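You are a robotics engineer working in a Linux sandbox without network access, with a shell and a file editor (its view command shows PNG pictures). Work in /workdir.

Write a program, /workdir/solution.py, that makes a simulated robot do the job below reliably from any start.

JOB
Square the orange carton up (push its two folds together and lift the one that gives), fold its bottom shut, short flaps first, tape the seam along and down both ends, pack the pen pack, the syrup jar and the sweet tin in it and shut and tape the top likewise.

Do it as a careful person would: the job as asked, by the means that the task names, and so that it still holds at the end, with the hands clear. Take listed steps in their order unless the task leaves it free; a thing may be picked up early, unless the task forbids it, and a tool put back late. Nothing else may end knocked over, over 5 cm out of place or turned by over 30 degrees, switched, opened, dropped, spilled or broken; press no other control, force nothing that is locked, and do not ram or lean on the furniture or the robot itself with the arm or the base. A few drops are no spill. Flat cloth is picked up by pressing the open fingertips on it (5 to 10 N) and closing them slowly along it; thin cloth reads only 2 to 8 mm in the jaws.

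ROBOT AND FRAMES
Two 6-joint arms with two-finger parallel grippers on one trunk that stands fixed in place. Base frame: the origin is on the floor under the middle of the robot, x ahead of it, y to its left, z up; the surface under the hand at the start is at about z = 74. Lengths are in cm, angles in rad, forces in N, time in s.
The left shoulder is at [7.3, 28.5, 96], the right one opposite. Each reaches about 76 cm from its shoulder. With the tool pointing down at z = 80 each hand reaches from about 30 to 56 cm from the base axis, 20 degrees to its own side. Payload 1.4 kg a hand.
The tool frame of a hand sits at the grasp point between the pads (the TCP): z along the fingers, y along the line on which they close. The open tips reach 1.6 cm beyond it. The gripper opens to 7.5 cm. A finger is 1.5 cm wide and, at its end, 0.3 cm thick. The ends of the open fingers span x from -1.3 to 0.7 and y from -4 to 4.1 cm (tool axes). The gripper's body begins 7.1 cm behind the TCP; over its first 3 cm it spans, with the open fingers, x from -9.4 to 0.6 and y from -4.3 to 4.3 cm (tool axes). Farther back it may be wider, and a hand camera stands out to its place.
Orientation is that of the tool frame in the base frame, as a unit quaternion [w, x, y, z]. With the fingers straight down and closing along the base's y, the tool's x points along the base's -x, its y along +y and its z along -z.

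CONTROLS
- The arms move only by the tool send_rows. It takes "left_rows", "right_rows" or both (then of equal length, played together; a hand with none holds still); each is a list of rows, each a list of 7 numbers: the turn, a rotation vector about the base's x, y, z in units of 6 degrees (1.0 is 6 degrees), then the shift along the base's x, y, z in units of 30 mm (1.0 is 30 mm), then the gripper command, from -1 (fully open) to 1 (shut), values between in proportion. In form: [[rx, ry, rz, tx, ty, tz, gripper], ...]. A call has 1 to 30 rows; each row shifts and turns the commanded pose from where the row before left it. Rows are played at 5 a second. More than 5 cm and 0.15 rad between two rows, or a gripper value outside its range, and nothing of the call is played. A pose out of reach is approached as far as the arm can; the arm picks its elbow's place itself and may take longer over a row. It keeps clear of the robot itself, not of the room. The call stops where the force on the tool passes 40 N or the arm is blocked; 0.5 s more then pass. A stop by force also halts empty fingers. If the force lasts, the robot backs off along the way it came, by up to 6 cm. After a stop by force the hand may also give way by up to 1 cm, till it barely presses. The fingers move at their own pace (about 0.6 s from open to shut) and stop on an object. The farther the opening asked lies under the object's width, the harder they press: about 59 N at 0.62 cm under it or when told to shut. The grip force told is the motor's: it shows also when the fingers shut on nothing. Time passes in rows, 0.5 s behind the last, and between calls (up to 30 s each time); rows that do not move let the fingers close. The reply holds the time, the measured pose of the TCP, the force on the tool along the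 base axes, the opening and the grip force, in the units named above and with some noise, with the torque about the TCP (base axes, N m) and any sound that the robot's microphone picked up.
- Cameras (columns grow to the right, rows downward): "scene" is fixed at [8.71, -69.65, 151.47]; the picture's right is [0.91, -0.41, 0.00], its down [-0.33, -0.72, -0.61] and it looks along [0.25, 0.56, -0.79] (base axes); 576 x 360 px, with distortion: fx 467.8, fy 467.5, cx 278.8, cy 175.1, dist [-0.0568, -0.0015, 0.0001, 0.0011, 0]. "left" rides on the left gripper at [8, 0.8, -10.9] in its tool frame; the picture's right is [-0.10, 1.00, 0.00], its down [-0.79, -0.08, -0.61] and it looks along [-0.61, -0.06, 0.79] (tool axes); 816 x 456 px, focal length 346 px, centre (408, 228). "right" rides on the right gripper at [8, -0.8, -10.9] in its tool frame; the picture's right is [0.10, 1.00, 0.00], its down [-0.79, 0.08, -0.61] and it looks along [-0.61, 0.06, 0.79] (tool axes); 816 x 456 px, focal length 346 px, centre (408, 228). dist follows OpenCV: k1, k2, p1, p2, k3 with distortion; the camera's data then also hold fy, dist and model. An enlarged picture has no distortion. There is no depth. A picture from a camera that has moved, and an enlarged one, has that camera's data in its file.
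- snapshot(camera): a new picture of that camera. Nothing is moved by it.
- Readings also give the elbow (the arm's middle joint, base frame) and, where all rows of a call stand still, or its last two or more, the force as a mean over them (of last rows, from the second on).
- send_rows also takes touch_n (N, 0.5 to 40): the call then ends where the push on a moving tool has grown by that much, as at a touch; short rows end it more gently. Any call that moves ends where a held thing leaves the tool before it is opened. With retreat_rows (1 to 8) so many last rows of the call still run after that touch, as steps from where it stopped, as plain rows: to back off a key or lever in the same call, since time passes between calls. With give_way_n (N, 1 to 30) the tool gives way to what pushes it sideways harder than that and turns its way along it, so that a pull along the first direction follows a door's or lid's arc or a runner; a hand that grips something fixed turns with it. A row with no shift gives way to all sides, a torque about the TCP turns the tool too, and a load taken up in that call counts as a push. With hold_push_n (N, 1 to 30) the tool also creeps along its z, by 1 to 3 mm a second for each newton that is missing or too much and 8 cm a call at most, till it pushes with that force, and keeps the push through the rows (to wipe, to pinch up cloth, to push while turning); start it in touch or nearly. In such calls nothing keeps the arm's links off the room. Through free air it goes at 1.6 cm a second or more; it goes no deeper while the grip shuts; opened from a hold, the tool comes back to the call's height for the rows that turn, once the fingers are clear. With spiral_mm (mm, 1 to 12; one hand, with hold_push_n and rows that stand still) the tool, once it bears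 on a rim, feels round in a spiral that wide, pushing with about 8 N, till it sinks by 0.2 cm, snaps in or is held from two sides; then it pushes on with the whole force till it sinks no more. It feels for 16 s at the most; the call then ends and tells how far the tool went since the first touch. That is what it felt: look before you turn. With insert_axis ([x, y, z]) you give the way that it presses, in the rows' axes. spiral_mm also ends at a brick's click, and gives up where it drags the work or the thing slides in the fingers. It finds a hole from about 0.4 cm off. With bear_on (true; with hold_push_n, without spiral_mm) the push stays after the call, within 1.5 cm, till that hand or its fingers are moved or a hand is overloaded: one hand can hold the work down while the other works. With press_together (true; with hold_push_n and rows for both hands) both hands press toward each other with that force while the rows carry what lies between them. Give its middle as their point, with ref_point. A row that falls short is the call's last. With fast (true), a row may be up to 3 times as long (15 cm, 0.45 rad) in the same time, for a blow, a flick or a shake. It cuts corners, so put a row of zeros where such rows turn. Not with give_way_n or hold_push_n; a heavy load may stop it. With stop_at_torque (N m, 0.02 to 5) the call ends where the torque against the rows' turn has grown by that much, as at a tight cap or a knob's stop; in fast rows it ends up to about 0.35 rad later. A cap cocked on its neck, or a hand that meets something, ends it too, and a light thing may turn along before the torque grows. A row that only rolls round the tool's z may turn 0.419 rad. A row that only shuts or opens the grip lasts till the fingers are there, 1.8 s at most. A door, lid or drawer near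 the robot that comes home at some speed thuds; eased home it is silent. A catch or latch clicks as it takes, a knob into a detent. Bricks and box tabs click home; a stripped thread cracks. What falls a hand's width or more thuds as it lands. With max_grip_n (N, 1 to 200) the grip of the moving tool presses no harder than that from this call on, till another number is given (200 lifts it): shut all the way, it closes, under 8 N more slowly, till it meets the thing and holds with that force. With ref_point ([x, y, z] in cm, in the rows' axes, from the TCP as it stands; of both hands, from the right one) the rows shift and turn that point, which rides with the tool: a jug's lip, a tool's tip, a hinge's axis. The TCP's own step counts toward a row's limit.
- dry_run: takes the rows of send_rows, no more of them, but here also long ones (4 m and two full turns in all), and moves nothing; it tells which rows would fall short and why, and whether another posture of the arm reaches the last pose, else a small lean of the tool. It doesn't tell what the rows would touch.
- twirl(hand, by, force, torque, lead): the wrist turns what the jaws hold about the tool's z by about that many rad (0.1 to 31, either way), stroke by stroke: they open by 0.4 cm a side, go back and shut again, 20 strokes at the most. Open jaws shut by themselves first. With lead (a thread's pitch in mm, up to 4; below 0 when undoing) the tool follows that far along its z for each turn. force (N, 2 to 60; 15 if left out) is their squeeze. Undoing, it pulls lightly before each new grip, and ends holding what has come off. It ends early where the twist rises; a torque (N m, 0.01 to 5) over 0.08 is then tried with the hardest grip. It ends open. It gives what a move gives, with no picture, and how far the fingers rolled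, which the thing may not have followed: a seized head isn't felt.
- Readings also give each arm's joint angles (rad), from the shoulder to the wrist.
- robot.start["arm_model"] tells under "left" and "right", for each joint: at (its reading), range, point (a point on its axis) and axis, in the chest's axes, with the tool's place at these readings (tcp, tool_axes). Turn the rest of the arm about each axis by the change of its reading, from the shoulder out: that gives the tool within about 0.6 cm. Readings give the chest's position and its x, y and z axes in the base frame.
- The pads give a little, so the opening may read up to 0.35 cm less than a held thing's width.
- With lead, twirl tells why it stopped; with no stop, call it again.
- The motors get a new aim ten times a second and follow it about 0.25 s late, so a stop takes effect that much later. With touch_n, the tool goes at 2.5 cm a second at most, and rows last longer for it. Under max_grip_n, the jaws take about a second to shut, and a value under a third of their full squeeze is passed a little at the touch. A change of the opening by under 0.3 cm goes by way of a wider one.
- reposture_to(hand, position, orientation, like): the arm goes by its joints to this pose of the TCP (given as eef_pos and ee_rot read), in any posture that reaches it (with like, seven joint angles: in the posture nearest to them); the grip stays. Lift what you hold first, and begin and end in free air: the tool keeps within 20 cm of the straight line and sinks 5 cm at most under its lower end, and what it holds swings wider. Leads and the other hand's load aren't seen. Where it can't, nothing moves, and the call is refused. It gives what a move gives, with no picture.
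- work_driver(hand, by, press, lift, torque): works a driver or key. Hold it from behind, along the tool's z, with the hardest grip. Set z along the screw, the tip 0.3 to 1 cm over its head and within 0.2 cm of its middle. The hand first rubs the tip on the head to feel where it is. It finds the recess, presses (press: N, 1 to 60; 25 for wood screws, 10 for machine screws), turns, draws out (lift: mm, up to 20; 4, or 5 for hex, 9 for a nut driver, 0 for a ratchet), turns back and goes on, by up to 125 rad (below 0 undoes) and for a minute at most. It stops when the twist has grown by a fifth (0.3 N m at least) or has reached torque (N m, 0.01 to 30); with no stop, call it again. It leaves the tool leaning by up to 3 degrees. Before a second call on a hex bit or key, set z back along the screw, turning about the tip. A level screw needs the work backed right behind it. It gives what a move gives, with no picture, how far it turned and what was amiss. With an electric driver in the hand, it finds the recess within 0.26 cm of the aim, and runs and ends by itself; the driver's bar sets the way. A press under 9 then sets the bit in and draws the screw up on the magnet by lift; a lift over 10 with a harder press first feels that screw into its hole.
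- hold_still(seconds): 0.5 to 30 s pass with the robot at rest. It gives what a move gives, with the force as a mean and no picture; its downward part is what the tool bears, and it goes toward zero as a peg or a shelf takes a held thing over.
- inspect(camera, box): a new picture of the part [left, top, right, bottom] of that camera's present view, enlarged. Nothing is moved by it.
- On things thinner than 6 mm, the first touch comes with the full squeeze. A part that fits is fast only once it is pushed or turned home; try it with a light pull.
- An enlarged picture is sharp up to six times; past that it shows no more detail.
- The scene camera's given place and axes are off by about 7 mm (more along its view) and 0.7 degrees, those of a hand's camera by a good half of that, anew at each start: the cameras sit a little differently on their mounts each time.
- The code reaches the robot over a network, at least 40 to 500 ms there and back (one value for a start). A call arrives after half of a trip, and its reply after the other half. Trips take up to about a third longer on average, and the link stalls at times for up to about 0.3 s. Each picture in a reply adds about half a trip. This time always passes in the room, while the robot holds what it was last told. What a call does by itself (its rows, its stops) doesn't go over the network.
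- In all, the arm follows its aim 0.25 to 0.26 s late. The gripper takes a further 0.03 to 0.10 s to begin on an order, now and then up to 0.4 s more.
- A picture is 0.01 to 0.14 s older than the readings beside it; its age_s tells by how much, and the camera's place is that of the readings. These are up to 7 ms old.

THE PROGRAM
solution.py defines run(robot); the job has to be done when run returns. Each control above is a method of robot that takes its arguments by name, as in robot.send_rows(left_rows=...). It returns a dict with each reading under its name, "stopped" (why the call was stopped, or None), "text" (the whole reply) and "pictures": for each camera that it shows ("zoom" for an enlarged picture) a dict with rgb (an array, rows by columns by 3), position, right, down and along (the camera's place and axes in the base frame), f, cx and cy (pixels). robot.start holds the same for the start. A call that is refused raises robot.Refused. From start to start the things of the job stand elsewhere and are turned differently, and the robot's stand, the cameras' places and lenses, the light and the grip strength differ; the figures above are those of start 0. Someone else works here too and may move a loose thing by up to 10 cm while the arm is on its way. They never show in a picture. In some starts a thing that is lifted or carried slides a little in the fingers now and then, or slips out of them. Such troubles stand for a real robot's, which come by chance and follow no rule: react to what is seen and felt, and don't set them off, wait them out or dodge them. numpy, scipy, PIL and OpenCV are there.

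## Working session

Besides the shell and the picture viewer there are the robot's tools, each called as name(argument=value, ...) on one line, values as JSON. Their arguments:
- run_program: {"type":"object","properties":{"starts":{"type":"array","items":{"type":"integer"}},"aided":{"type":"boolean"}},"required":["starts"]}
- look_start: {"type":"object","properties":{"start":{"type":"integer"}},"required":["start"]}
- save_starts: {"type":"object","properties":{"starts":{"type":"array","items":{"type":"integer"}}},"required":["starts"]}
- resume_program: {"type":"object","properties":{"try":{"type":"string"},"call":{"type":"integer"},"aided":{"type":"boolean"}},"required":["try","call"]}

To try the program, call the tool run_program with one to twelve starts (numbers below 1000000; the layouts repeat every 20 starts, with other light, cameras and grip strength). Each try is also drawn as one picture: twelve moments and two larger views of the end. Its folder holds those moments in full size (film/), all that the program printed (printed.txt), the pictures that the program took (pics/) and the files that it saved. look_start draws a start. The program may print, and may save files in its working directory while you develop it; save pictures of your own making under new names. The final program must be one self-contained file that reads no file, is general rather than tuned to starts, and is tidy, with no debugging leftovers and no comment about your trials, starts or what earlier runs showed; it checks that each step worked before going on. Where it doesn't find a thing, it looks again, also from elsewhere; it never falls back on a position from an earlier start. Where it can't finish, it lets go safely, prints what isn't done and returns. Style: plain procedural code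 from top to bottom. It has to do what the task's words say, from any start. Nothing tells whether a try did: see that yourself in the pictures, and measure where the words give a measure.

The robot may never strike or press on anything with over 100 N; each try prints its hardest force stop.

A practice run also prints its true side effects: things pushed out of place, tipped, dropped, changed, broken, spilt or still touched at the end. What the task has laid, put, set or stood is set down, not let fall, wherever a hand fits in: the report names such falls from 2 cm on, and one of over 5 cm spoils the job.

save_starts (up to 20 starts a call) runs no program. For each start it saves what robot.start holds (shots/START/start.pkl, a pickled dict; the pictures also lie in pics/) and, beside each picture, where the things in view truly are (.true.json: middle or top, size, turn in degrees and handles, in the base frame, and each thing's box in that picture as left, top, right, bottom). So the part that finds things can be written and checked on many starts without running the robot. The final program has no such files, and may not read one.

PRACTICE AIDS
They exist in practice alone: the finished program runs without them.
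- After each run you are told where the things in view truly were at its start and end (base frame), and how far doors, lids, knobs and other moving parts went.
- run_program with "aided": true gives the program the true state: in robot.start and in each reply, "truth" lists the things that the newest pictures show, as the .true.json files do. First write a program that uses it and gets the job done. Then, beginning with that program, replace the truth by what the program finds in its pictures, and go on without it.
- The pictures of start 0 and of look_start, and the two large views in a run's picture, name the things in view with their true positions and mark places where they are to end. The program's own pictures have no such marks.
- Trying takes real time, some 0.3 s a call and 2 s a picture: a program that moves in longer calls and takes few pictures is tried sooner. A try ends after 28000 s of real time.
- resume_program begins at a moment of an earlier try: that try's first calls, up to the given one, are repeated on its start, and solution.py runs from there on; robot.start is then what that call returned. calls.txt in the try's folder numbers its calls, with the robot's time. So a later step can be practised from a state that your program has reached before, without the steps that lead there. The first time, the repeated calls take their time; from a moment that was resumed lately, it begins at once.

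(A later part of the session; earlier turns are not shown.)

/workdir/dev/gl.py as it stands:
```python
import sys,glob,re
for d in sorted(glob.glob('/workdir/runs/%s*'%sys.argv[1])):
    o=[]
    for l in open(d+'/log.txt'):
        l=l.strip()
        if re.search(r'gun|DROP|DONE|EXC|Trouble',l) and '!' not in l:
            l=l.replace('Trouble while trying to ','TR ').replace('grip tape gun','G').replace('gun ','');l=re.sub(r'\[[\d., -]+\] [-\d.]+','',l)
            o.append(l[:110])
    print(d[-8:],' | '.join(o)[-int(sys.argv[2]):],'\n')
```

run_program(starts=[40,47,48,55,57], aided=true)

```text
start 40: the program ran to its end; ended at 10 s after 8 calls; force stops 0; side effects: none; picture: runs/086_start40/film.png
truly, at the start (base frame, cm): orange carton middle [31.5, -17.5, 74.2], turned -90.0 degrees; pen pack middle [38.4, 0.1, 75.1], turned -3.0 degrees; orange carton inside top [26.5, -17.5, 81.8], turned -90.0 degrees; syrup jar middle [19.3, 6.8, 75.9], turned 12.0 degrees; sweet tin middle [32.1, 18.5, 75.4], turned 17.0 degrees; orange carton back wall middle [31.5, -32.5, 75.1], turned to 178.0 degrees (shut 90.0, open 0.0); orange carton right wall middle [31.5, -35.5, 74.4], turned to 2.0 degrees (shut 90.0, open 0.0); orange carton back top flap middle [40.9, -32.5, 75.1], turned to 0.0 degrees (shut 90.0, open 0.0); orange carton back bottom flap middle [22.1, -32.5, 75.1], turned to 0.0 degrees (shut 90.0, open 0.0); orange carton right top flap middle [40.5, -35.5, 74.4], turned to -0.0 degrees (shut 90.0, open 0.0); orange carton right bottom flap middle [22.5, -35.5, 74.4], turned to -0.0 degrees (shut 90.0, open 0.0); orange carton left wall middle [31.5, -14.5, 74.8], turned to 2.0 degrees (shut 90.0, open 0.0); orange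 carton front top flap middle [40.9, -17.5, 74.2], turned to 0.0 degrees (shut 90.0, open 0.0); orange carton front bottom flap middle [22.1, -17.5, 74.2], turned to 0.0 degrees (shut 90.0, open 0.0); orange carton left bottom flap middle [22.5, -14.5, 74.8], turned to 0.0 degrees (shut 90.0, open 0.0); orange carton left top flap middle [40.5, -14.5, 74.8], turned to 0.0 degrees (shut 90.0, open 0.0)
truly, at the end (base frame, cm): orange carton middle [31.5, -17.5, 74.2], turned -90.0 degrees; pen pack middle [38.4, 0.1, 75.1], turned -3.0 degrees; orange carton inside top [26.5, -17.5, 81.8], turned -90.0 degrees; syrup jar middle [19.3, 6.8, 75.9], turned 12.0 degrees; sweet tin middle [32.1, 18.5, 75.4], turned 17.0 degrees; red tape gun middle [34.9, -58.8, 76.9], turned 5.0 degrees; orange carton back bottom flap middle [22.1, -32.5, 75.1], turned to 0.0 degrees (shut 90.0, open 0.0); orange carton back wall middle [31.5, -32.5, 75.1], turned to 178.0 degrees (shut 90.0, open 0.0); orange carton right top flap middle [40.5, -35.5, 74.4], turned to -0.0 degrees (shut 90.0, open 0.0); orange carton back top flap middle [40.9, -32.5, 75.1], turned to 0.0 degrees (shut 90.0, open 0.0); orange carton left bottom flap middle [22.5, -14.5, 74.8], turned to 0.0 degrees (shut 90.0, open 0.0)
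truly, parts that move: orange carton back wall turns from 90 (shut) to 0 (open) degrees: 178 at the start, 178 to 178 on the way, 178 at the end; orange carton right wall turns from 90 (shut) to 0 (open) degrees: 2 at the start, 2 to 2 on the way, 2 at the end; orange carton back top flap turns from 90 (shut) to 0 (open) degrees: 0 at the start, 0 to 0 on the way, 0 at the end; orange carton back bottom flap turns from 90 (shut) to 0 (open) degrees: 0 at the start, 0 to 0 on the way, 0 at the end; orange carton right top flap turns from 90 (shut) to 0 (open) degrees: -0 at the start, -0 to -0 on the way, -0 at the end; orange carton right bottom flap turns from 90 (shut) to 0 (open) degrees: -0 at the start, -0 to -0 on the way, -0 at the end; orange carton left wall turns from 90 (shut) to 0 (open) degrees: 2 at the start, 2 to 2 on the way, 2 at the end; orange carton front top flap turns from 90 (shut) to 0 (open) degrees: 0 at the start, 0 to 0 on the way, 0 at the end

start 47: the program ran to its end; ended at 8 s after 9 calls; force stops 0; side effects: none; picture: runs/086_start47/film.png
truly, at the start (base frame, cm): pen pack middle [39.1, -0.4, 75.1], turned -37.0 degrees; orange carton inside top [23.8, -23.8, 81.8], turned -70.0 degrees; syrup jar middle [26.9, 6.9, 75.9], turned 147.0 degrees; sweet tin middle [53.7, 8.9, 75.4], turned 131.0 degrees; orange carton left wall middle [27.5, -19.3, 74.8], turned to 2.0 degrees (shut 90.0, open 0.0); orange carton back wall middle [33.6, -36.2, 75.1], turned to 178.0 degrees (shut 90.0, open 0.0); orange carton front bottom flap middle [19.7, -25.4, 74.2], turned to 0.0 degrees (shut 90.0, open 0.0); orange carton left bottom flap middle [19.0, -22.4, 74.8], turned to 0.0 degrees (shut 90.0, open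 0.0); orange carton back bottom flap middle [24.8, -39.4, 75.1], turned to 0.0 degrees (shut 90.0, open 0.0); orange carton front top flap middle [37.3, -18.9, 74.2], turned to 0.0 degrees (shut 90.0, open 0.0); orange carton left top flap middle [35.9, -16.2, 74.8], turned to 0.0 degrees (shut 90.0, open 0.0); orange carton back top flap middle [42.4, -33.0, 75.1], turned to 0.0 degrees (shut 90.0, open 0.0); leaflet middle [63.9, -21.9, 87.3], turned -97.0 degrees
truly, at the end (base frame, cm): orange carton middle [28.5, -22.1, 74.2], turned -70.0 degrees; pen pack middle [39.1, -0.4, 75.1], turned -37.0 degrees; orange carton inside top [23.8, -23.8, 81.8], turned -70.0 degrees; syrup jar middle [26.9, 6.9, 75.9], turned 147.0 degrees; sweet tin middle [53.7, 8.9, 75.4], turned 131.0 degrees; orange carton back bottom flap middle [24.8, -39.4, 75.1], turned to 0.0 degrees (shut 90.0, open 0.0); orange carton back wall middle [33.6, -36.2, 75.1], turned to 178.0 degrees (shut 90.0, open 0.0); orange carton front bottom flap middle [19.7, -25.4, 74.2], turned to 0.0 degrees (shut 90.0, open 0.0); orange carton left bottom flap middle [19.0, -22.4, 74.8], turned to 0.0 degrees (shut 90.0, open 0.0); orange carton back top flap middle [42.4, -33.0, 75.1], turned to 0.0 degrees (shut 90.0, open 0.0); orange carton left wall middle [27.5, -19.3, 74.8], turned to 2.0 degrees (shut 90.0, open 0.0); orange carton front top flap middle [37.3, -18.9, 74.2], turned to 0.0 degrees (shut 90.0, open 0.0); orange carton left top flap middle [35.9, -16.2, 74.8], turned to 0.0 degrees (shut 90.0, open 0.0); red tape gun middle [43.0, -65.8, 76.9], turned -16.0 degrees
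truly, parts that move: orange carton left wall turns from 90 (shut) to 0 (open) degrees: 2 at the start, 2 to 2 on the way, 2 at the end; orange carton back wall turns from 90 (shut) to 0 (open) degrees: 178 at the start, 178 to 178 on the way, 178 at the end; orange carton front bottom flap turns from 90 (shut) to 0 (open) degrees: 0 at the start, 0 to 0 on the way, 0 at the end; orange carton left bottom flap turns from 90 (shut) to 0 (open) degrees: 0 at the start, 0 to 0 on the way, 0 at the end; orange carton back bottom flap turns from 90 (shut) to 0 (open) degrees: 0 at the start, 0 to 0 on the way, 0 at the end; orange carton front top flap turns from 90 (shut) to 0 (open) degrees: 0 at the start, 0 to 0 on the way, 0 at the end; orange carton left top flap turns from 90 (shut) to 0 (open) degrees: 0 at the start, 0 to 0 on the way, 0 at the end; orange carton back top flap turns from 90 (shut) to 0 (open) degrees: 0 at the start, 0 to 0 on the way, 0 at the end

start 48: the program ran to its end; ended at 7 s after 6 calls; force stops 0; side effects: none; picture: runs/086_start48/film.png
truly, at the start (base frame, cm): orange carton middle [34.1, -14.9, 74.2], turned -88.0 degrees; pen pack middle [54.5, 5.7, 75.1], turned 153.0 degrees; orange carton inside top [29.1, -15.0, 81.8], turned -88.0 degrees; syrup jar middle [36.6, 4.8, 75.9], turned -26.0 degrees; sweet tin middle [33.8, 13.0, 75.4], turned 158.0 degrees; orange carton back wall middle [34.5, -29.9, 75.1], turned to 178.0 degrees (shut 90.0, open 0.0); orange carton left wall middle [34.0, -11.9, 74.8], turned to 2.0 degrees (shut 90.0, open 0.0); orange carton back bottom flap middle [25.1, -30.1, 75.1], turned to 0.0 degrees (shut 90.0, open 0.0); orange carton front bottom flap middle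 [24.7, -15.1, 74.2], turned to 0.0 degrees (shut 90.0, open 0.0); orange carton left bottom flap middle [25.0, -12.1, 74.8], turned to 0.0 degrees (shut 90.0, open 0.0); orange carton back top flap middle [43.9, -29.6, 75.1], turned to 0.0 degrees (shut 90.0, open 0.0); orange carton front top flap middle [43.4, -14.6, 74.2], turned to 0.0 degrees (shut 90.0, open 0.0); orange carton left top flap middle [43.0, -11.6, 74.8], turned to 0.0 degrees (shut 90.0, open 0.0); leaflet middle [69.0, -25.8, 87.3], turned -81.0 degrees; red tape gun middle [36.9, -58.1, 76.9], turned 19.0 degrees
truly, at the end (base frame, cm): orange carton middle [34.1, -14.9, 74.2], turned -88.0 degrees; pen pack middle [54.5, 5.7, 75.1], turned 153.0 degrees; orange carton inside top [29.1, -15.0, 81.8], turned -88.0 degrees; syrup jar middle [36.6, 4.8, 75.9], turned -26.0 degrees; sweet tin middle [33.8, 13.0, 75.4], turned 158.0 degrees; orange carton right bottom flap middle [25.6, -33.1, 74.4], turned to -0.0 degrees (shut 90.0, open 0.0); orange carton back bottom flap middle [25.1, -30.1, 75.1], turned to 0.0 degrees (shut 90.0, open 0.0); orange carton right wall middle [34.6, -32.9, 74.4], turned to 2.0 degrees (shut 90.0, open 0.0); orange carton back wall middle [34.5, -29.9, 75.1], turned to 178.0 degrees (shut 90.0, open 0.0); red tape gun middle [36.9, -58.1, 76.9], turned 19.0 degrees; orange carton back top flap middle [43.9, -29.6, 75.1], turned to 0.0 degrees (shut 90.0, open 0.0); orange carton front bottom flap middle [24.7, -15.1, 74.2], turned to 0.0 degrees (shut 90.0, open 0.0); orange carton left bottom flap middle [25.0, -12.1, 74.8], turned to 0.0 degrees (shut 90.0, open 0.0); orange carton left wall middle [34.0, -11.9, 74.8], turned to 2.0 degrees (shut 90.0,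 open 0.0); orange carton front top flap middle [43.4, -14.6, 74.2], turned to 0.0 degrees (shut 90.0, open 0.0)
truly, parts that move: orange carton back wall turns from 90 (shut) to 0 (open) degrees: 178 at the start, 178 to 178 on the way, 178 at the end; orange carton left wall turns from 90 (shut) to 0 (open) degrees: 2 at the start, 2 to 2 on the way, 2 at the end; orange carton back bottom flap turns from 90 (shut) to 0 (open) degrees: 0 at the start, 0 to 0 on the way, 0 at the end; orange carton front bottom flap turns from 90 (shut) to 0 (open) degrees: 0 at the start, 0 to 0 on the way, 0 at the end; orange carton left bottom flap turns from 90 (shut) to 0 (open) degrees: 0 at the start, 0 to 0 on the way, 0 at the end; orange carton back top flap turns from 90 (shut) to 0 (open) degrees: 0 at the start, 0 to 0 on the way, 0 at the end; orange carton front top flap turns from 90 (shut) to 0 (open) degrees: 0 at the start, 0 to 0 on the way, 0 at the end; orange carton left top flap turns from 90 (shut) to 0 (open) degrees: 0 at the start, 0 to 0 on the way, 0 at the end

start 55: the program ran to its end; ended at 7 s after 8 calls; force stops 0; side effects: none; picture: runs/086_start55/film.png
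truly, at the start (base frame, cm): pen pack middle [51.6, -5.0, 75.1], turned -53.0 degrees; orange carton inside top [29.7, -31.8, 81.8], turned -64.0 degrees; syrup jar middle [41.9, 6.8, 75.9], turned -102.0 degrees; sweet tin middle [31.1, -4.8, 75.4], turned 78.0 degrees; orange carton back bottom flap middle [32.2, -47.2, 75.1], turned to 0.0 degrees (shut 90.0, open 0.0); orange carton front bottom flap middle [25.7, -33.7, 74.2], turned to 0.0 degrees (shut 90.0, open 0.0); orange carton left bottom flap middle [24.8, -30.8, 74.8], turned to 0.0 degrees (shut 90.0, open 0.0); orange carton back wall middle [40.7, -43.1, 75.1], turned to 178.0 degrees (shut 90.0, open 0.0); orange carton left wall middle [32.9, -26.9, 74.8], turned to 2.0 degrees (shut 90.0, open 0.0); orange carton back top flap middle [49.1, -39.1, 75.1], turned to 0.0 degrees (shut 90.0, open 0.0); orange carton front top flap middle [42.6, -25.6, 74.2], turned to 0.0 degrees (shut 90.0, open 0.0); orange carton left top flap middle [41.0, -23.0, 74.8], turned to 0.0 degrees (shut 90.0, open 0.0); red tape gun middle [36.5, -69.1, 76.9], turned 18.0 degrees
truly, at the end (base frame, cm): orange carton middle [34.2, -29.6, 74.2], turned -64.0 degrees; pen pack middle [51.6, -5.0, 75.1], turned -53.0 degrees; orange carton inside top [29.7, -31.8, 81.8], turned -64.0 degrees; syrup jar middle [41.9, 6.8, 75.9], turned -102.0 degrees; sweet tin middle [31.1, -4.8, 75.4], turned 78.0 degrees; orange carton back bottom flap middle [32.2, -47.2, 75.1], turned to 0.0 degrees (shut 90.0, open 0.0); red tape gun middle [36.5, -69.1, 76.9], turned 18.0 degrees; orange carton front bottom flap middle [25.7, -33.7, 74.2], turned to 0.0 degrees (shut 90.0, open 0.0); orange carton back wall middle [40.7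, -43.1, 75.1], turned to 178.0 degrees (shut 90.0, open 0.0); orange carton left bottom flap middle [24.8, -30.8, 74.8], turned to 0.0 degrees (shut 90.0, open 0.0); orange carton left wall middle [32.9, -26.9, 74.8], turned to 2.0 degrees (shut 90.0, open 0.0); orange carton back top flap middle [49.1, -39.1, 75.1], turned to 0.0 degrees (shut 90.0, open 0.0)
truly, parts that move: orange carton back bottom flap turns from 90 (shut) to 0 (open) degrees: 0 at the start, 0 to 0 on the way, 0 at the end; orange carton front bottom flap turns from 90 (shut) to 0 (open) degrees: 0 at the start, 0 to 0 on the way, 0 at the end; orange carton left bottom flap turns from 90 (shut) to 0 (open) degrees: 0 at the start, 0 to 0 on the way, 0 at the end; orange carton back wall turns from 90 (shut) to 0 (open) degrees: 178 at the start, 178 to 178 on the way, 178 at the end; orange carton left wall turns from 90 (shut) to 0 (open) degrees: 2 at the start, 2 to 2 on the way, 2 at the end; orange carton back top flap turns from 90 (shut) to 0 (open) degrees: 0 at the start, 0 to 0 on the way, 0 at the end; orange carton front top flap turns from 90 (shut) to 0 (open) degrees: 0 at the start, 0 to 0 on the way, 0 at the end; orange carton left top flap turns from 90 (shut) to 0 (open) degrees: 0 at the start, 0 to 0 on the way, 0 at the end

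start 57: the program ran to its end; ended at 8 s after 9 calls; force stops 0; side effects: none; picture: runs/086_start57/film.png
truly, at the start (base frame, cm): pen pack middle [48.7, 11.1, 75.1], turned 77.0 degrees; orange carton inside top [31.5, -22.5, 81.8], turned -90.0 degrees; syrup jar middle [56.3, -2.2, 75.9], turned 154.0 degrees; sweet tin middle [34.4, 14.1, 75.4], turned 78.0 degrees; orange carton back wall middle [36.5, -37.5, 75.1], turned to 178.0 degrees (shut 90.0, open 0.0); orange carton back top flap middle [45.9, -37.5, 75.1], turned to 0.0 degrees (shut 90.0, open 0.0); orange carton back bottom flap middle [27.1, -37.5, 75.1], turned to 0.0 degrees (shut 90.0, open 0.0); orange carton left wall middle [36.5, -19.5, 74.8], turned to 2.0 degrees (shut 90.0, open 0.0); orange carton front top flap middle [45.9, -22.5, 74.2], turned to 0.0 degrees (shut 90.0, open 0.0); orange carton left top flap middle [45.5, -19.5, 74.8], turned to 0.0 degrees (shut 90.0, open 0.0); orange carton front bottom flap middle [27.1, -22.5, 74.2], turned to 0.0 degrees (shut 90.0, open 0.0); orange carton left bottom flap middle [27.5, -19.5, 74.8], turned to 0.0 degrees (shut 90.0, open 0.0); leaflet middle [71.4, -30.0, 87.3], turned -90.0 degrees; red tape gun middle [39.9, -63.8, 76.9], turned 5.0 degrees
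truly, at the end (base frame, cm): orange carton middle [36.5, -22.5, 74.2], turned -90.0 degrees; pen pack middle [48.7, 11.1, 75.1], turned 77.0 degrees; orange carton inside top [31.5, -22.5, 81.8], turned -90.0 degrees; syrup jar middle [56.3, -2.2, 75.9], turned 154.0 degrees; sweet tin middle [34.4, 14.1, 75.4], turned 78.0 degrees; orange carton back bottom flap middle [27.1, -37.5, 75.1], turned to 0.0 degrees (shut 90.0, open 0.0); orange carton left bottom flap middle [27.5, -19.5, 74.8], turned to 0.0 degrees (shut 90.0, open 0.0); orange carton left wall middle [36.5, -19.5, 74.8], turned to 2.0 degrees (shut 90.0, open 0.0); red tape gun middle [39.9, -63.8, 76.9], turned 5.0 degrees; orange carton back wall middle [36.5, -37.5, 75.1], turned to 178.0 degrees (shut 90.0, open 0.0); orange carton front bottom flap middle [27.1, -22.5, 74.2], turned to 0.0 degrees (shut 90.0, open 0.0); orange carton left top flap middle [45.5, -19.5, 74.8], turned to 0.0 degrees (shut 90.0, open 0.0); orange carton back top flap middle [45.9, -37.5, 75.1], turned to 0.0 degrees (shut 90.0, open 0.0); orange carton front top flap middle [45.9, -22.5, 74.2], turned to 0.0 degrees (shut 90.0, open 0.0)
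truly, parts that move: orange carton back wall turns from 90 (shut) to 0 (open) degrees: 178 at the start, 178 to 178 on the way, 178 at the end; orange carton back top flap turns from 90 (shut) to 0 (open) degrees: 0 at the start, 0 to 0 on the way, 0 at the end; orange carton back bottom flap turns from 90 (shut) to 0 (open) degrees: 0 at the start, 0 to 0 on the way, 0 at the end; orange carton left wall turns from 90 (shut) to 0 (open) degrees: 2 at the start, 2 to 2 on the way, 2 at the end; orange carton front top flap turns from 90 (shut) to 0 (open) degrees: 0 at the start, 0 to 0 on the way, 0 at the end; orange carton left top flap turns from 90 (shut) to 0 (open) degrees: 0 at the start, 0 to 0 on the way, 0 at the end; orange carton front bottom flap turns from 90 (shut) to 0 (open) degrees: 0 at the start, 0 to 0 on the way, 0 at the end; orange carton left bottom flap turns from 90 (shut) to 0 (open) degrees: 0 at the start, 0 to 0 on the way, 0 at the end
```

```bash
cd /workdir; python3 dev/gl.py 086 1300
```

```text
_start40 6 NOT .00 | 8 EXC KeyError('tape gun') ['experiment:1746', 'steps:1720', 'survey:1615', 'find:777', 'match_thing:1742'] 

_start47 9 EXC KeyError('tape gun') ['experiment:1746', 'steps:1720', 'survey:1615', 'find:777', 'match_thing:1742'] 

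_start48 6 EXC KeyError('tape gun') ['experiment:1746', 'steps:1720', 'survey:1615', 'find:777', 'match_thing:1742'] 

_start55 6 NOT .00 | 8 EXC KeyError('tape gun') ['experiment:1746', 'steps:1720', 'survey:1615', 'find:777', 'match_thing:1742'] 

_start57 6 NOT .00 | 9 EXC KeyError('tape gun') ['experiment:1746', 'steps:1720', 'survey:1615', 'find:777', 'match_thing:1742'] 
```

```bash
cd /workdir && ls && cat mk mkfinal && cat dev/watch.py && cat dev/exp_drop.py && wc src/*
```

```text
dev
lg
mk
mkfinal
pics
py
runs
sheet
shots
solution.py
src
start0
v
#!/usr/bin/env python3
# mk [run:mark ...]: experiment() from stdin -> solution.py
import sys,glob,pickle,base64,ast,os
res={}
for a in sys.argv[1:]:
    r,k=a.split(':');f=glob.glob('/workdir/runs/%s*/log.pkl'%r)[0]
    m=pickle.load(open(f,'rb'))['marks'][k]
    res[a]=base64.b64encode(m).decode();print(f.split('/')[-2],'resume at call',pickle.loads(m)['n'])
fs=sorted(glob.glob('/workdir/src/*.py'))+['/workdir/dev/harness.py']+['/workdir/dev/watch.py']
s=''.join(open(f).read() for f in fs)+'\nRESUME=%r\n'%res+sys.stdin.read()
ast.parse(s);open('/workdir/solution.py','w').write(s)
#!/usr/bin/env python3
import glob,re,ast
s='\n'.join(open(f).read().rstrip('\n')+'\n\n' for f in sorted(glob.glob('/workdir/src/*.py')))
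L=[l for l in s.split('\n') if not (re.match(r'\s*print\("',l) or 'DEV' in l or 'view["drawn"]' in l)]
s=re.sub(r'\n{4,}','\n\n\n','\n'.join(L)).rstrip('\n')+'\n'
ast.parse(s);open('/workdir/solution.py','w').write(s);print(len(s.split('\n')),'lines');print([l.strip()[:60] for l in L if 'print(' in l])
_look, _mc, _mt = look, match_carton, match_thing
def look(hand):
    v = _look(hand); DEV['fresh'] = DEV['seen'] | DEV.get('last', set()); DEV['last'] = DEV['seen']
    pic = {**{k: v[k] for k in ('position', 'right', 'down', 'along', 'f', 'cx', 'cy')}, 'rgb': cv2.imencode('.png', v['rgb'])[1]}
    DEV['looks'].append(dict(kind=traceback.extract_stack()[-2].name, n=DEV['n'], pic=pic, carton=dict(carton), things=dict(things), truth=dict(DEV['truth']), seen=set(DEV['seen']), cal=(dict(joint_errors), dict(shoulder_errors)), pose={h: reading(h) for h in HANDS}, gap={h: opening(h) for h in HANDS}, hand=hand))
    return v
def match_carton(views, postures):
    ok = _mc(views, postures); s = ''
    if DEV['truth']:
        try:
            t = truth_carton(); DEV['looks'][-1]['true'] = {**carton, **t}
            s = f"E{((carton['centre'] - t['centre']) @ turn(Z, t['seam']))[:2]} {carton['seam'] - t['seam']:.0f} {carton['shear'] - t.get('shear', carton['shear']):.0f}" + ''.join(f" {w[0]}{t[w]:.0f}" for w in ('near', 'far') if t.get(w, 0) > 5 and t['left'] < 20)
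        except KeyError: pass
    if state['sightings'] == 4: print('cal', *[np.degrees(joint_errors[h][3:]) for h in HANDS])
    print(show(carton) if ok else 'NO CARTON', DEV['share'], s); return ok
def match_thing(view, name, *a):
    ok = _mt(view, name, *a); s = ''; DEV['looks'][-1]['name'] = name
    if ok and name in DEV['truth']:
        t = DEV['truth'][name]; c = vec(*t['handles'][0][:2], 0) + heading(t['yaw']) * 3.7 if name == GUN else vec(*t['centre'][:2], 0); s = f"E{np.linalg.norm(things[name][0] - c):.1f}"
    if name in DEV['truth'] and DEV['truth'][name].get('tilt', 0) > 5: t = DEV['truth'][name]; s += f" T{t['tilt']}" + f" {t['centre']} {t['yaw']}" * (not ok)
    print(name[-3:] if name != 'pen pack' else 'pen', *(['%.0f,%.0f' % tuple(things[name][0][:2]) + (',%.0f' % things[name][1]) * (MODELS[name][2] > 10)] if ok else ['NOT']), DEV['share'][1:], s); return ok
def experiment():
    steps(0,3)
    rng=np.random.default_rng(int(abs(carton['centre'][0])*1e6))
    for k in range(6):
        lay_gun(GUN_STAND)
        pose = take("right", GUN, taping_grip)
        state.update(roller=GUN_ROLLER, trim=np.zeros(3))
        swing = [carrying("right", GUN, via) for via in (pose, shifted(pose, Z * 4), GUN_RAISED)]+[roller(15, 4, 8, across=-16)]
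        s=rng.uniform(2.0,3.0);i=int(s)
        try:
            move(*swing[:i+1],{'right':between(swing[i]['right'],swing[i+1]['right'],s-i)})
            let_go('right')
        except Trouble: pass
        print('DROP',s);mark('d%d'%k)
        back_off();locate_carton();things.pop(GUN)
    lay_gun(state['gun home']);print('DONE')
  424  2411 17693 src/1_arm.py
  387  3075 23059 src/2_see.py
  841  5253 39456 src/3_job.py
 1652 10739 80208 total
```

```bash
cd /workdir && cat src/1_arm.py
```

```text
"""Erects a flat carton, tapes its bottom, packs three goods and tapes its top.

Lengths are in cm and forces in N; angles are in degrees, joint angles in rad. A pose is a pair (position, axes) of a TCP.
The arms are soft, so a push is made by commanding a pose as far beyond the contact as the joints will give.
"""
import itertools
import re
from contextlib import suppress

import cv2
import numpy as np
from scipy.optimize import minimize
from scipy.spatial.transform import Rotation

X, Y, Z = np.eye(3)
TABLE = 74.0
HANDS = ("left", "right")
SIDE = {"left": 1, "right": -1}

LOW = np.array([-2.58, -1.536, 0.035, -1.536, 0.035, -2.059])
HIGH = np.array([2.58, 2.059, 3.054, 1.536, 3.107, 2.059])
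STIFFNESS = np.array([8000, 8000, 8000, 1000, 1000, 1000])
UPPER_ARM, FOREARM, CRANK = 26.4, np.hypot(24.5, 6.0), np.arctan2(6.0, 24.5)
WRIST_TO_TCP = np.array([4.4, 0, 16.63])
TIP, OPEN = 1.6, 7.5

# Both hands and the tape gun reach every side of a carton that stands here with its seam at this heading.
WORK_PLACE, WORK_SEAM = np.array([40.5, 1.0, 0.0]), -26.0
FLAT_PLACE = np.array([38.0, -10.0, 0.0])
# Half length, half width and height of the room that the carton takes in each posture.
BULK = {"flat": (13, 18, 1.3), "tube": (13, 9, 21.5), "inverted": (11, 8, 26.2), "on end": (10, 8, 21.5), "upright": (11, 8, 19)}
# Height of the hinges of the upper long flaps.
RIM = {"inverted": 92.65, "upright": 85.45}
# Each wall's heading from the seam, its distance from the middle and the height of its flap's hinge over the rim.
WALLS = {"far": (0, 10.6, -0.35), "near": (180, 10.6, -0.35), "left": (90, 7.8, 0), "right": (-90, 7.8, 0)}
# Length, width and height.
GOODS = {"pen pack": (13.0, 4.5, 2.2), "syrup jar": (4.8, 4.8, 3.8), "sweet tin": (5.2, 5.2, 2.8)}
# The gun's frame lies where its handle is gripped: x towards the nose, z up when it lies on the table.
GUN, GUN_WEIGHT = "tape gun", 4.3
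GUN_ROLL, GUN_ROLLER, GUN_MASS = np.array([9.1, 2.85, 0]), np.array([19.9, -3.0, 0]), np.array([8.0, 1.7, 0])
NO_BALLS = np.zeros((0, 4))

state = {}
carton = {}
things = {}
# How far each arm's joints and its shoulder truly are from where the readings put them.
joint_errors = dict.fromkeys(HANDS, np.zeros(6))
shoulder_errors = dict.fromkeys(HANDS, np.zeros(3))


class Trouble(Exception):
    """A step did not work, and may be tried again."""


class Defeat(Exception):
    """The job cannot be finished."""


# ---------------------------------------------------------------- geometry

def vec(*values):
    return np.array(values, float)


def unit(v):
    return v / np.linalg.norm(v)


def sin(degrees):
    return np.sin(np.radians(degrees))


def cos(degrees):
    return np.cos(np.radians(degrees))


def heading(degrees):
    return vec(cos(degrees), sin(degrees), 0)


def bearing(v):
    return np.degrees(np.arctan2(v[1], v[0]))


def wrap(degrees, period=360):
    return (degrees + period / 2) % period - period / 2


def spin(axis, angle):
    """The turn by an angle in rad about a unit axis."""
    x, y, z = axis
    cross = np.array([[0, -z, y], [z, 0, -x], [-y, x, 0]])
    return np.eye(3) + np.sin(angle) * cross + (1 - np.cos(angle)) * cross @ cross


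def turn(axis, degrees):
    return spin(axis, np.radians(degrees))


def rotvec(axes):
    return Rotation.from_matrix(axes).as_rotvec()


def rotmat(v):
    return Rotation.from_rotvec(v).as_matrix()


def down(yaw):
    """Tool axes with the fingers down and the camera on the side away from the heading yaw."""
    return turn(Z, yaw) @ np.diag([-1.0, 1.0, -1.0])


def slant(way, lean, yaw):
    """The axes down(yaw), leant so that the fingers point towards the heading way."""
    return turn(heading(way + 90), -lean) @ down(yaw)


def tip_at(point, axes):
    return point - axes[:, 2] * TIP, axes


def shifted(pose, shift):
    return pose[0] + shift, pose[1]


def gun_frame(place, yaw, keel):
    """The gun's frame when it rests on the table keeled over by an angle: 0 is flat, 90 on its roll of tape and 180 upside down."""
    pitch, height = (np.interp(keel, (0, 25, 90, 180), values) for values in ((0, 12, 21, 4), (2.9, 3.8, 4.6, 2.4)))
    return place + Z * (TABLE + height), turn(Z, yaw) @ turn(Y, -pitch) @ turn(X, -keel)


# ---------------------------------------------------------------- the arms

def other(hand):
    return HANDS[hand == "left"]


def shoulder(hand):
    return vec(6, 30 * SIDE[hand], 96) + shoulder_errors[hand]


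def chain(hand, readings):
    """The elbow, the end of the forearm and the pose at these joint angles."""
    q = readings + joint_errors[hand]
    swivel = spin(Z, q[0])
    elbow = shoulder(hand) + swivel @ (2 * X + spin(Y, q[1])[:, 2] * UPPER_ARM)
    forearm = elbow + swivel @ spin(Y, q[1] + q[2] - CRANK)[:, 2] * FOREARM
    wrist = swivel @ spin(Y, q[1] + q[2] + q[3])
    axes = wrist @ spin(X, q[4] - np.pi / 2) @ spin(Z, q[5])
    return elbow, forearm, (forearm + wrist[:, 2] * 7.4 + axes @ WRIST_TO_TCP, axes)


def pose_of(hand, q):
    return chain(hand, q)[2]


def joints_for(hand, pose):
    wrist = pose[0] - pose[1] @ WRIST_TO_TCP - shoulder(hand)
    swivel = np.arctan2(wrist[1], wrist[0])
    axes = spin(Z, -swivel) @ pose[1]
    pitch = (np.arctan2(axes[0, 2], axes[2, 2]) + 1) % (2 * np.pi) - 1
    out, up = np.hypot(*wrist[:2]) - 2 - 7.4 * np.sin(pitch), wrist[2] - 7.4 * np.cos(pitch)
    stretch = (out ** 2 + up ** 2 - UPPER_ARM ** 2 - FOREARM ** 2) / (2 * UPPER_ARM * FOREARM)
    bend = np.arccos(np.clip(stretch, -1, 1))
    lift = np.arctan2(out, up) - np.arctan2(FOREARM * np.sin(bend), UPPER_ARM + FOREARM * np.cos(bend))
    return vec(swivel, lift, bend + CRANK - np.sqrt(2 * max(stretch - 1, 0)), pitch - lift - bend - CRANK,
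               np.arccos(np.clip(axes[1, 2], -1, 1)), np.arctan2(axes[1, 0], axes[1, 1])) - joint_errors[hand]


def leeway(hand, pose):
    """How far (rad) the arm is from a joint's end or from full stretch; below 0 the pose is out of reach."""
    q = joints_for(hand, pose)
    return min((q - LOW).min(), (HIGH - q).min(), q[2] - CRANK - 0.15)


def bent(hand, pose, change):
    """What becomes of a pose if the joint angles change by so much."""
    q = joints_for(hand, pose)
    (position, axes), (moved, turned) = pose_of(hand, q), pose_of(hand, q + change)
    return pose[0] + moved - position, turned @ axes.T @ pose[1]


def as_read(hand, pose):
    return shifted(bent(hand, pose, -joint_errors[hand]), -shoulder_errors[hand])


def as_true(hand, pose):
    return bent(hand, shifted(pose, shoulder_errors[hand]), joint_errors[hand])


def calibrate(hand, twist):
    """Puts a twist (degrees, tool axes) by which the hand is seen to be off down to the joints of its wrist.

    The readings are right about the place of a hand that points straight down in front of its shoulder.
    """
    q, commanded = joints_for(hand, measured(hand)), as_read(hand, state["pose"][hand])
    home = vec(45, 30 * SIDE[hand], 85), down(0)
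    hinges = spin(Z, -q[5]) @ np.column_stack([spin(X, np.pi / 2 - q[4]) @ Y, X, Z])
    joint_errors[hand] = np.clip(joint_errors[hand] + np.r_[0, 0, 0, np.linalg.solve(hinges, np.radians(twist))], -0.14, 0.14)
    shoulder_errors[hand] = shoulder_errors[hand] + home[0] - as_true(hand, home)[0]
    state["pose"][hand] = as_true(hand, commanded)


def eased(hand, pose):
    """The pose, with the fingers pitched outwards a little if that is what it takes to reach it."""
    hinge = spin(Z, joints_for(hand, pose)[0]) @ Y
    trials = ((pose[0], turn(hinge, -pitch) @ pose[1]) for pitch in range(13))
    return next((trial for trial in trials if leeway(hand, trial) > 0.03), pose)


def loaded(hand, pose, *loads):
    """The pose to command so that the soft arm stands at pose while it exerts these (force, point) loads."""
    q = joints_for(hand, pose)
    position, axes = pose_of(hand, q)
    torque = np.zeros(6)
    for joint, nudge in enumerate(np.eye(6) * 1e-4):
        moved, turned = pose_of(hand, q + nudge)
        for force, point in loads:
            torque[joint] += force @ (moved - position + (turned - axes) @ axes.T @ (point - pose[0])) * 1e4
    return bent(hand, pose, np.clip(q + torque / STIFFNESS, LOW, HIGH) - q)


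def pushing(hand, point, axes, force):
    """A step that holds the fingertips at a point while they push with a force."""
    return {hand: loaded(hand, tip_at(point, axes), (force, point))}


def hand_balls(pose, gap):
    """Balls (x, y, z, radius) that cover the fingers, the gripper, its camera and the wrist."""
    balls = [(8, 0, -10.9, 2.2), (4, 0, -12, 1.2), (-4.4, 0, -11, 4), (-4.4, 0, -17, 5)]
    for side in (-1, 1):
        balls += [(0, side * (gap / 2 + 0.2), 1, 0.6), (-0.5, side * (gap / 2 + 0.5), -1.5, 1.1), (-1.5, side * (gap / 2 + 0.8), -4.5, 2),
                  (-0.7, side * 3, -8.4, 1.8), (-8.1, side * 3, -8.4, 1.8)]
    return placed(np.array(balls), pose)


def placed(balls, pose):
    return np.c_[pose[0] + balls[:, :3] @ pose[1].T, balls[:, 3]]


def arm_balls(hand, q):
    elbow, forearm, pose = chain(hand, q)
    links = [(*(elbow + (forearm - elbow) * k / 3), 5.5) for k in range(4)]
    return np.vstack([hand_balls(pose, state["gap"][hand]), placed(state["load"][hand], pose), links])


def ball_gaps(balls, others):
    return (np.linalg.norm(balls[:, None, :3] - others[None, :, :3], axis=2) - others[None, :, 3]).min(axis=1, initial=99) - balls[:, 3]


def box_gaps(balls, centre, half, axes=np.eye(3)):
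    beyond = np.abs((balls[:, :3] - centre) @ axes) - half
    return np.linalg.norm(np.maximum(beyond, 0), axis=1) + np.minimum(beyond.max(axis=1), 0) - balls[:, 3]


def carton_gaps(balls):
    return box_gaps(balls, carton["centre"] + Z * TABLE, BULK[carton["posture"]], turn(Z, carton["seam"]))


def clearances(balls, others):
    """How far each ball is from what lies on the table, the robot's plate and mast, the back of the table, the carton and other balls."""
    return np.array([balls[:, 2] - balls[:, 3] - TABLE - 4,
                     box_gaps(balls, vec(0, 0, 90), vec(15, 45, 2)),
                     box_gaps(balls, vec(-10, 0, 120), vec(8, 10, 40)),
                     box_gaps(balls, vec(66, -25, 86), vec(2, 38, 17), turn(Y, 36)),
                     carton_gaps(balls),
                     ball_gaps(balls, others) - 1])


# ---------------------------------------------------------------- moving

def call(control, **arguments):
    try:
        reply = getattr(state["robot"], control)(**arguments)
    except state["robot"].Refused as refusal:
        raise Trouble(f"{control} was refused: {refusal}")
    if "left_eef_pos" in reply:
        state["reply"] = reply
    state["heard"] += str(reply.get("heard", ""))
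    return reply


def reading(hand):
    return vec(*state["reply"][hand + "_eef_pos"]), Rotation.from_quat(np.roll(state["reply"][hand + "_ee_rot"], -1)).as_matrix()


def measured(hand):
    return as_true(hand, reading(hand))


def fingertip(hand):
    position, axes = measured(hand)
    return position + axes[:, 2] * TIP


def opening(hand):
    return state["reply"][hand + "_finger_gap"]


def between(a, b, share):
    return a[0] + (b[0] - a[0]) * share, rotmat(rotvec(b[1] @ a[1].T) * share) @ a[1]


def apart(a, b):
    """The distance and the angle (rad) between two poses."""
    return vec(np.linalg.norm(b[0] - a[0]), np.linalg.norm(rotvec(b[1] @ a[1].T)))


def play(paths, **options):
    """Sends one call of rows, each a (pose, gap), and keeps track of the commanded poses."""
    rows, before = {}, dict(state["pose"])
    for hand, path in paths.items():
        poses = [as_read(hand, before[hand])] + [as_read(hand, pose) for pose, _ in path]
        rows[hand + "_rows"] = [np.r_[rotvec(b[1] @ a[1].T) / np.radians(6), (b[0] - a[0]) / 3, 1 - 2 * gap / OPEN].tolist()
                                for a, b, (_, gap) in zip(poses, poses[1:], path)]
    reply = call("send_rows", **rows, **options)
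    for hand, path in paths.items():
        state["pose"][hand], state["gap"][hand] = path[-1]
    short = [text for key, text in reply.items() if "out of reach" in key]
    if reply["stopped"] or short:
        for hand in paths:
            state["pose"][hand] = measured(hand)
            state["adrift"].add(hand)
        if not reply["stopped"]:
            row, lack = int(re.search(r"\d+", short[0]).group()), max(map(float, re.findall(r"([\d.]+) cm", short[0])), default=0)
            for hand, path in paths.items():
                start, end = path[row - 2][0] if row > 1 else before[hand], path[row - 1][0]
                halted = any(key.startswith(hand) and "out of reach" in key for key in reply)
                state["pose"][hand] = between(end, start, halted * min(lack / (apart(start, end)[0] + 0.01), 1))
        raise Trouble(reply["stopped"] or short[0])


def move(*steps, gaps=None, pace=2.0, **options):
    """Moves along straight lines through steps, each a dict of poses by hand, at pace cm a row.

    gaps gives by hand the opening of the fingers, or a list of openings, one for each step.
    """
    last = dict(state["pose"])
    paths = {hand: [] for hand in HANDS if any(hand in step for step in steps)}
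    openings = {hand: np.broadcast_to((gaps or {}).get(hand, state["gap"][hand]), len(steps)) for hand in paths}
    for k, wanted in enumerate(steps):
        step = {hand: eased(hand, pose) for hand, pose in wanted.items()}
        count = int(max((apart(last[hand], pose) / (pace, min(0.05 * pace, 0.14))).max() for hand, pose in step.items())) + 1
        for hand, path in paths.items():
            path += [(between(last[hand], step.get(hand, last[hand]), (i + 1) / count), openings[hand][k]) for i in range(count)]
        last.update(step)
    for hand, path in paths.items():
        if min(leeway(hand, pose) for pose, _ in path) < min(leeway(hand, state["pose"][hand]), 0) - 0.03:
            raise Trouble(f"the {hand} hand cannot reach that far")
    for first in range(0, max(len(path) for path in paths.values()), 30):
        play({hand: path[first:first + 30] for hand, path in paths.items()}, **options)


def set_fingers(hand, gap, squeeze=200):
    call("send_rows", **{hand + "_rows": [[0] * 6 + [1 - 2 * gap / OPEN]] * 2}, max_grip_n=squeeze)
    state["gap"][hand] = gap


def joint_path(hand, *corners):
    """Joint angles along straight lines through the corners, a row apart; a loaded hand goes slower."""
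    path, row = [], vec(4.4, 0.13) * (0.75 if len(state["load"][hand]) else 1)
    for a, b in zip(corners, corners[1:]):
        poses = [pose_of(hand, q) for q in np.linspace(a, b, 5)]
        count = 4 * max((apart(*pair) / row).max() for pair in zip(poses, poses[1:]))
        path += list(np.linspace(a, b, int(count) + 2)[1:])
    return path


def plan(hand, joints, goal):
    """A path of joint angles that keeps clear of things: straight if it can be, else by way of the best of many detours."""
    start = joints[hand]
    others = np.vstack([arm_balls(other(hand), joints[other(hand)]), [(*shoulder(h), 3) for h in HANDS]])
    ends = [clearances(arm_balls(hand, q), others) for q in (start, goal)]

    def intrusion(path):
        total = 0
        for q in path:
            wanted = np.minimum(4, np.minimum(ends[0] + 6 * np.abs(q - start).max(), ends[1] + 6 * np.abs(q - goal).max()))
            total += ((wanted - clearances(arm_balls(hand, q), others)).max(axis=1, initial=0) ** 2).sum()
            total += 50 * (np.abs(joints_for(hand, pose_of(hand, q)) - q).max() > 0.01)
        return total

    random = np.random.default_rng(0)
    via, best = (start + goal) / 2, joint_path(hand, start, goal)
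    least = intrusion(best)
    for _ in range(150):
        if least < 1:
            break
        trial = np.clip(via + random.normal(size=6) * random.uniform(0.05, 0.45), LOW + vec(0.1, 0.3, 0.5, 0.1, 0.1, 0.1), HIGH - 0.1)
        path = joint_path(hand, start, trial, goal)
        depth = intrusion(path)
        if depth + 0.2 * len(path) < least + 0.2 * len(best):
            via, best, least = trial, path, depth
    return best


def travel(step, gaps=None):
    """Takes the hands through free air to their poses: together if they keep clear of each other, else in turn."""
    paths, joints = {}, {hand: joints_for(hand, state["pose"][hand]) for hand in HANDS}
    for hand, wanted in step.items():
        pose = eased(hand, wanted)
        if leeway(hand, pose) < -0.02:
            raise Trouble(f"the {hand} hand cannot reach that far")
        paths[hand] = plan(hand, joints, joints_for(hand, pose))
        joints[hand] = paths[hand][-1]
    rows = [{hand: path[min(k, len(path) - 1)] for hand, path in paths.items()} for k in range(max(map(len, paths.values())))]
    if len(paths) == 2:
        room = [ball_gaps(*[arm_balls(hand, q) for hand, q in row.items()]).min() for row in rows]
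        if min(room) < min(8, room[0], room[-1]):
            rows = [{hand: q} for hand, path in paths.items() for q in path]
    move(*[{hand: pose_of(hand, q) for hand, q in row.items()} for row in rows], gaps=gaps, pace=4.8)


def settle(step):
    """Travels with open hands to poses away from the work; after a stop, this also puts the commanded poses right."""
    pending = {hand: pose for hand, pose in step.items() if apart(state["pose"][hand], pose).max() > 0.01 or state["gap"][hand] < OPEN}
    if pending:
        travel(pending, gaps=dict.fromkeys(pending, OPEN))
    for hand in state["adrift"] & set(step):
        position, axes = as_read(hand, state["pose"][hand])
        call("reposture_to", hand=hand, position=position.tolist(), orientation=np.roll(Rotation.from_matrix(axes).as_quat(), 1).tolist())
        state["adrift"].remove(hand)
```

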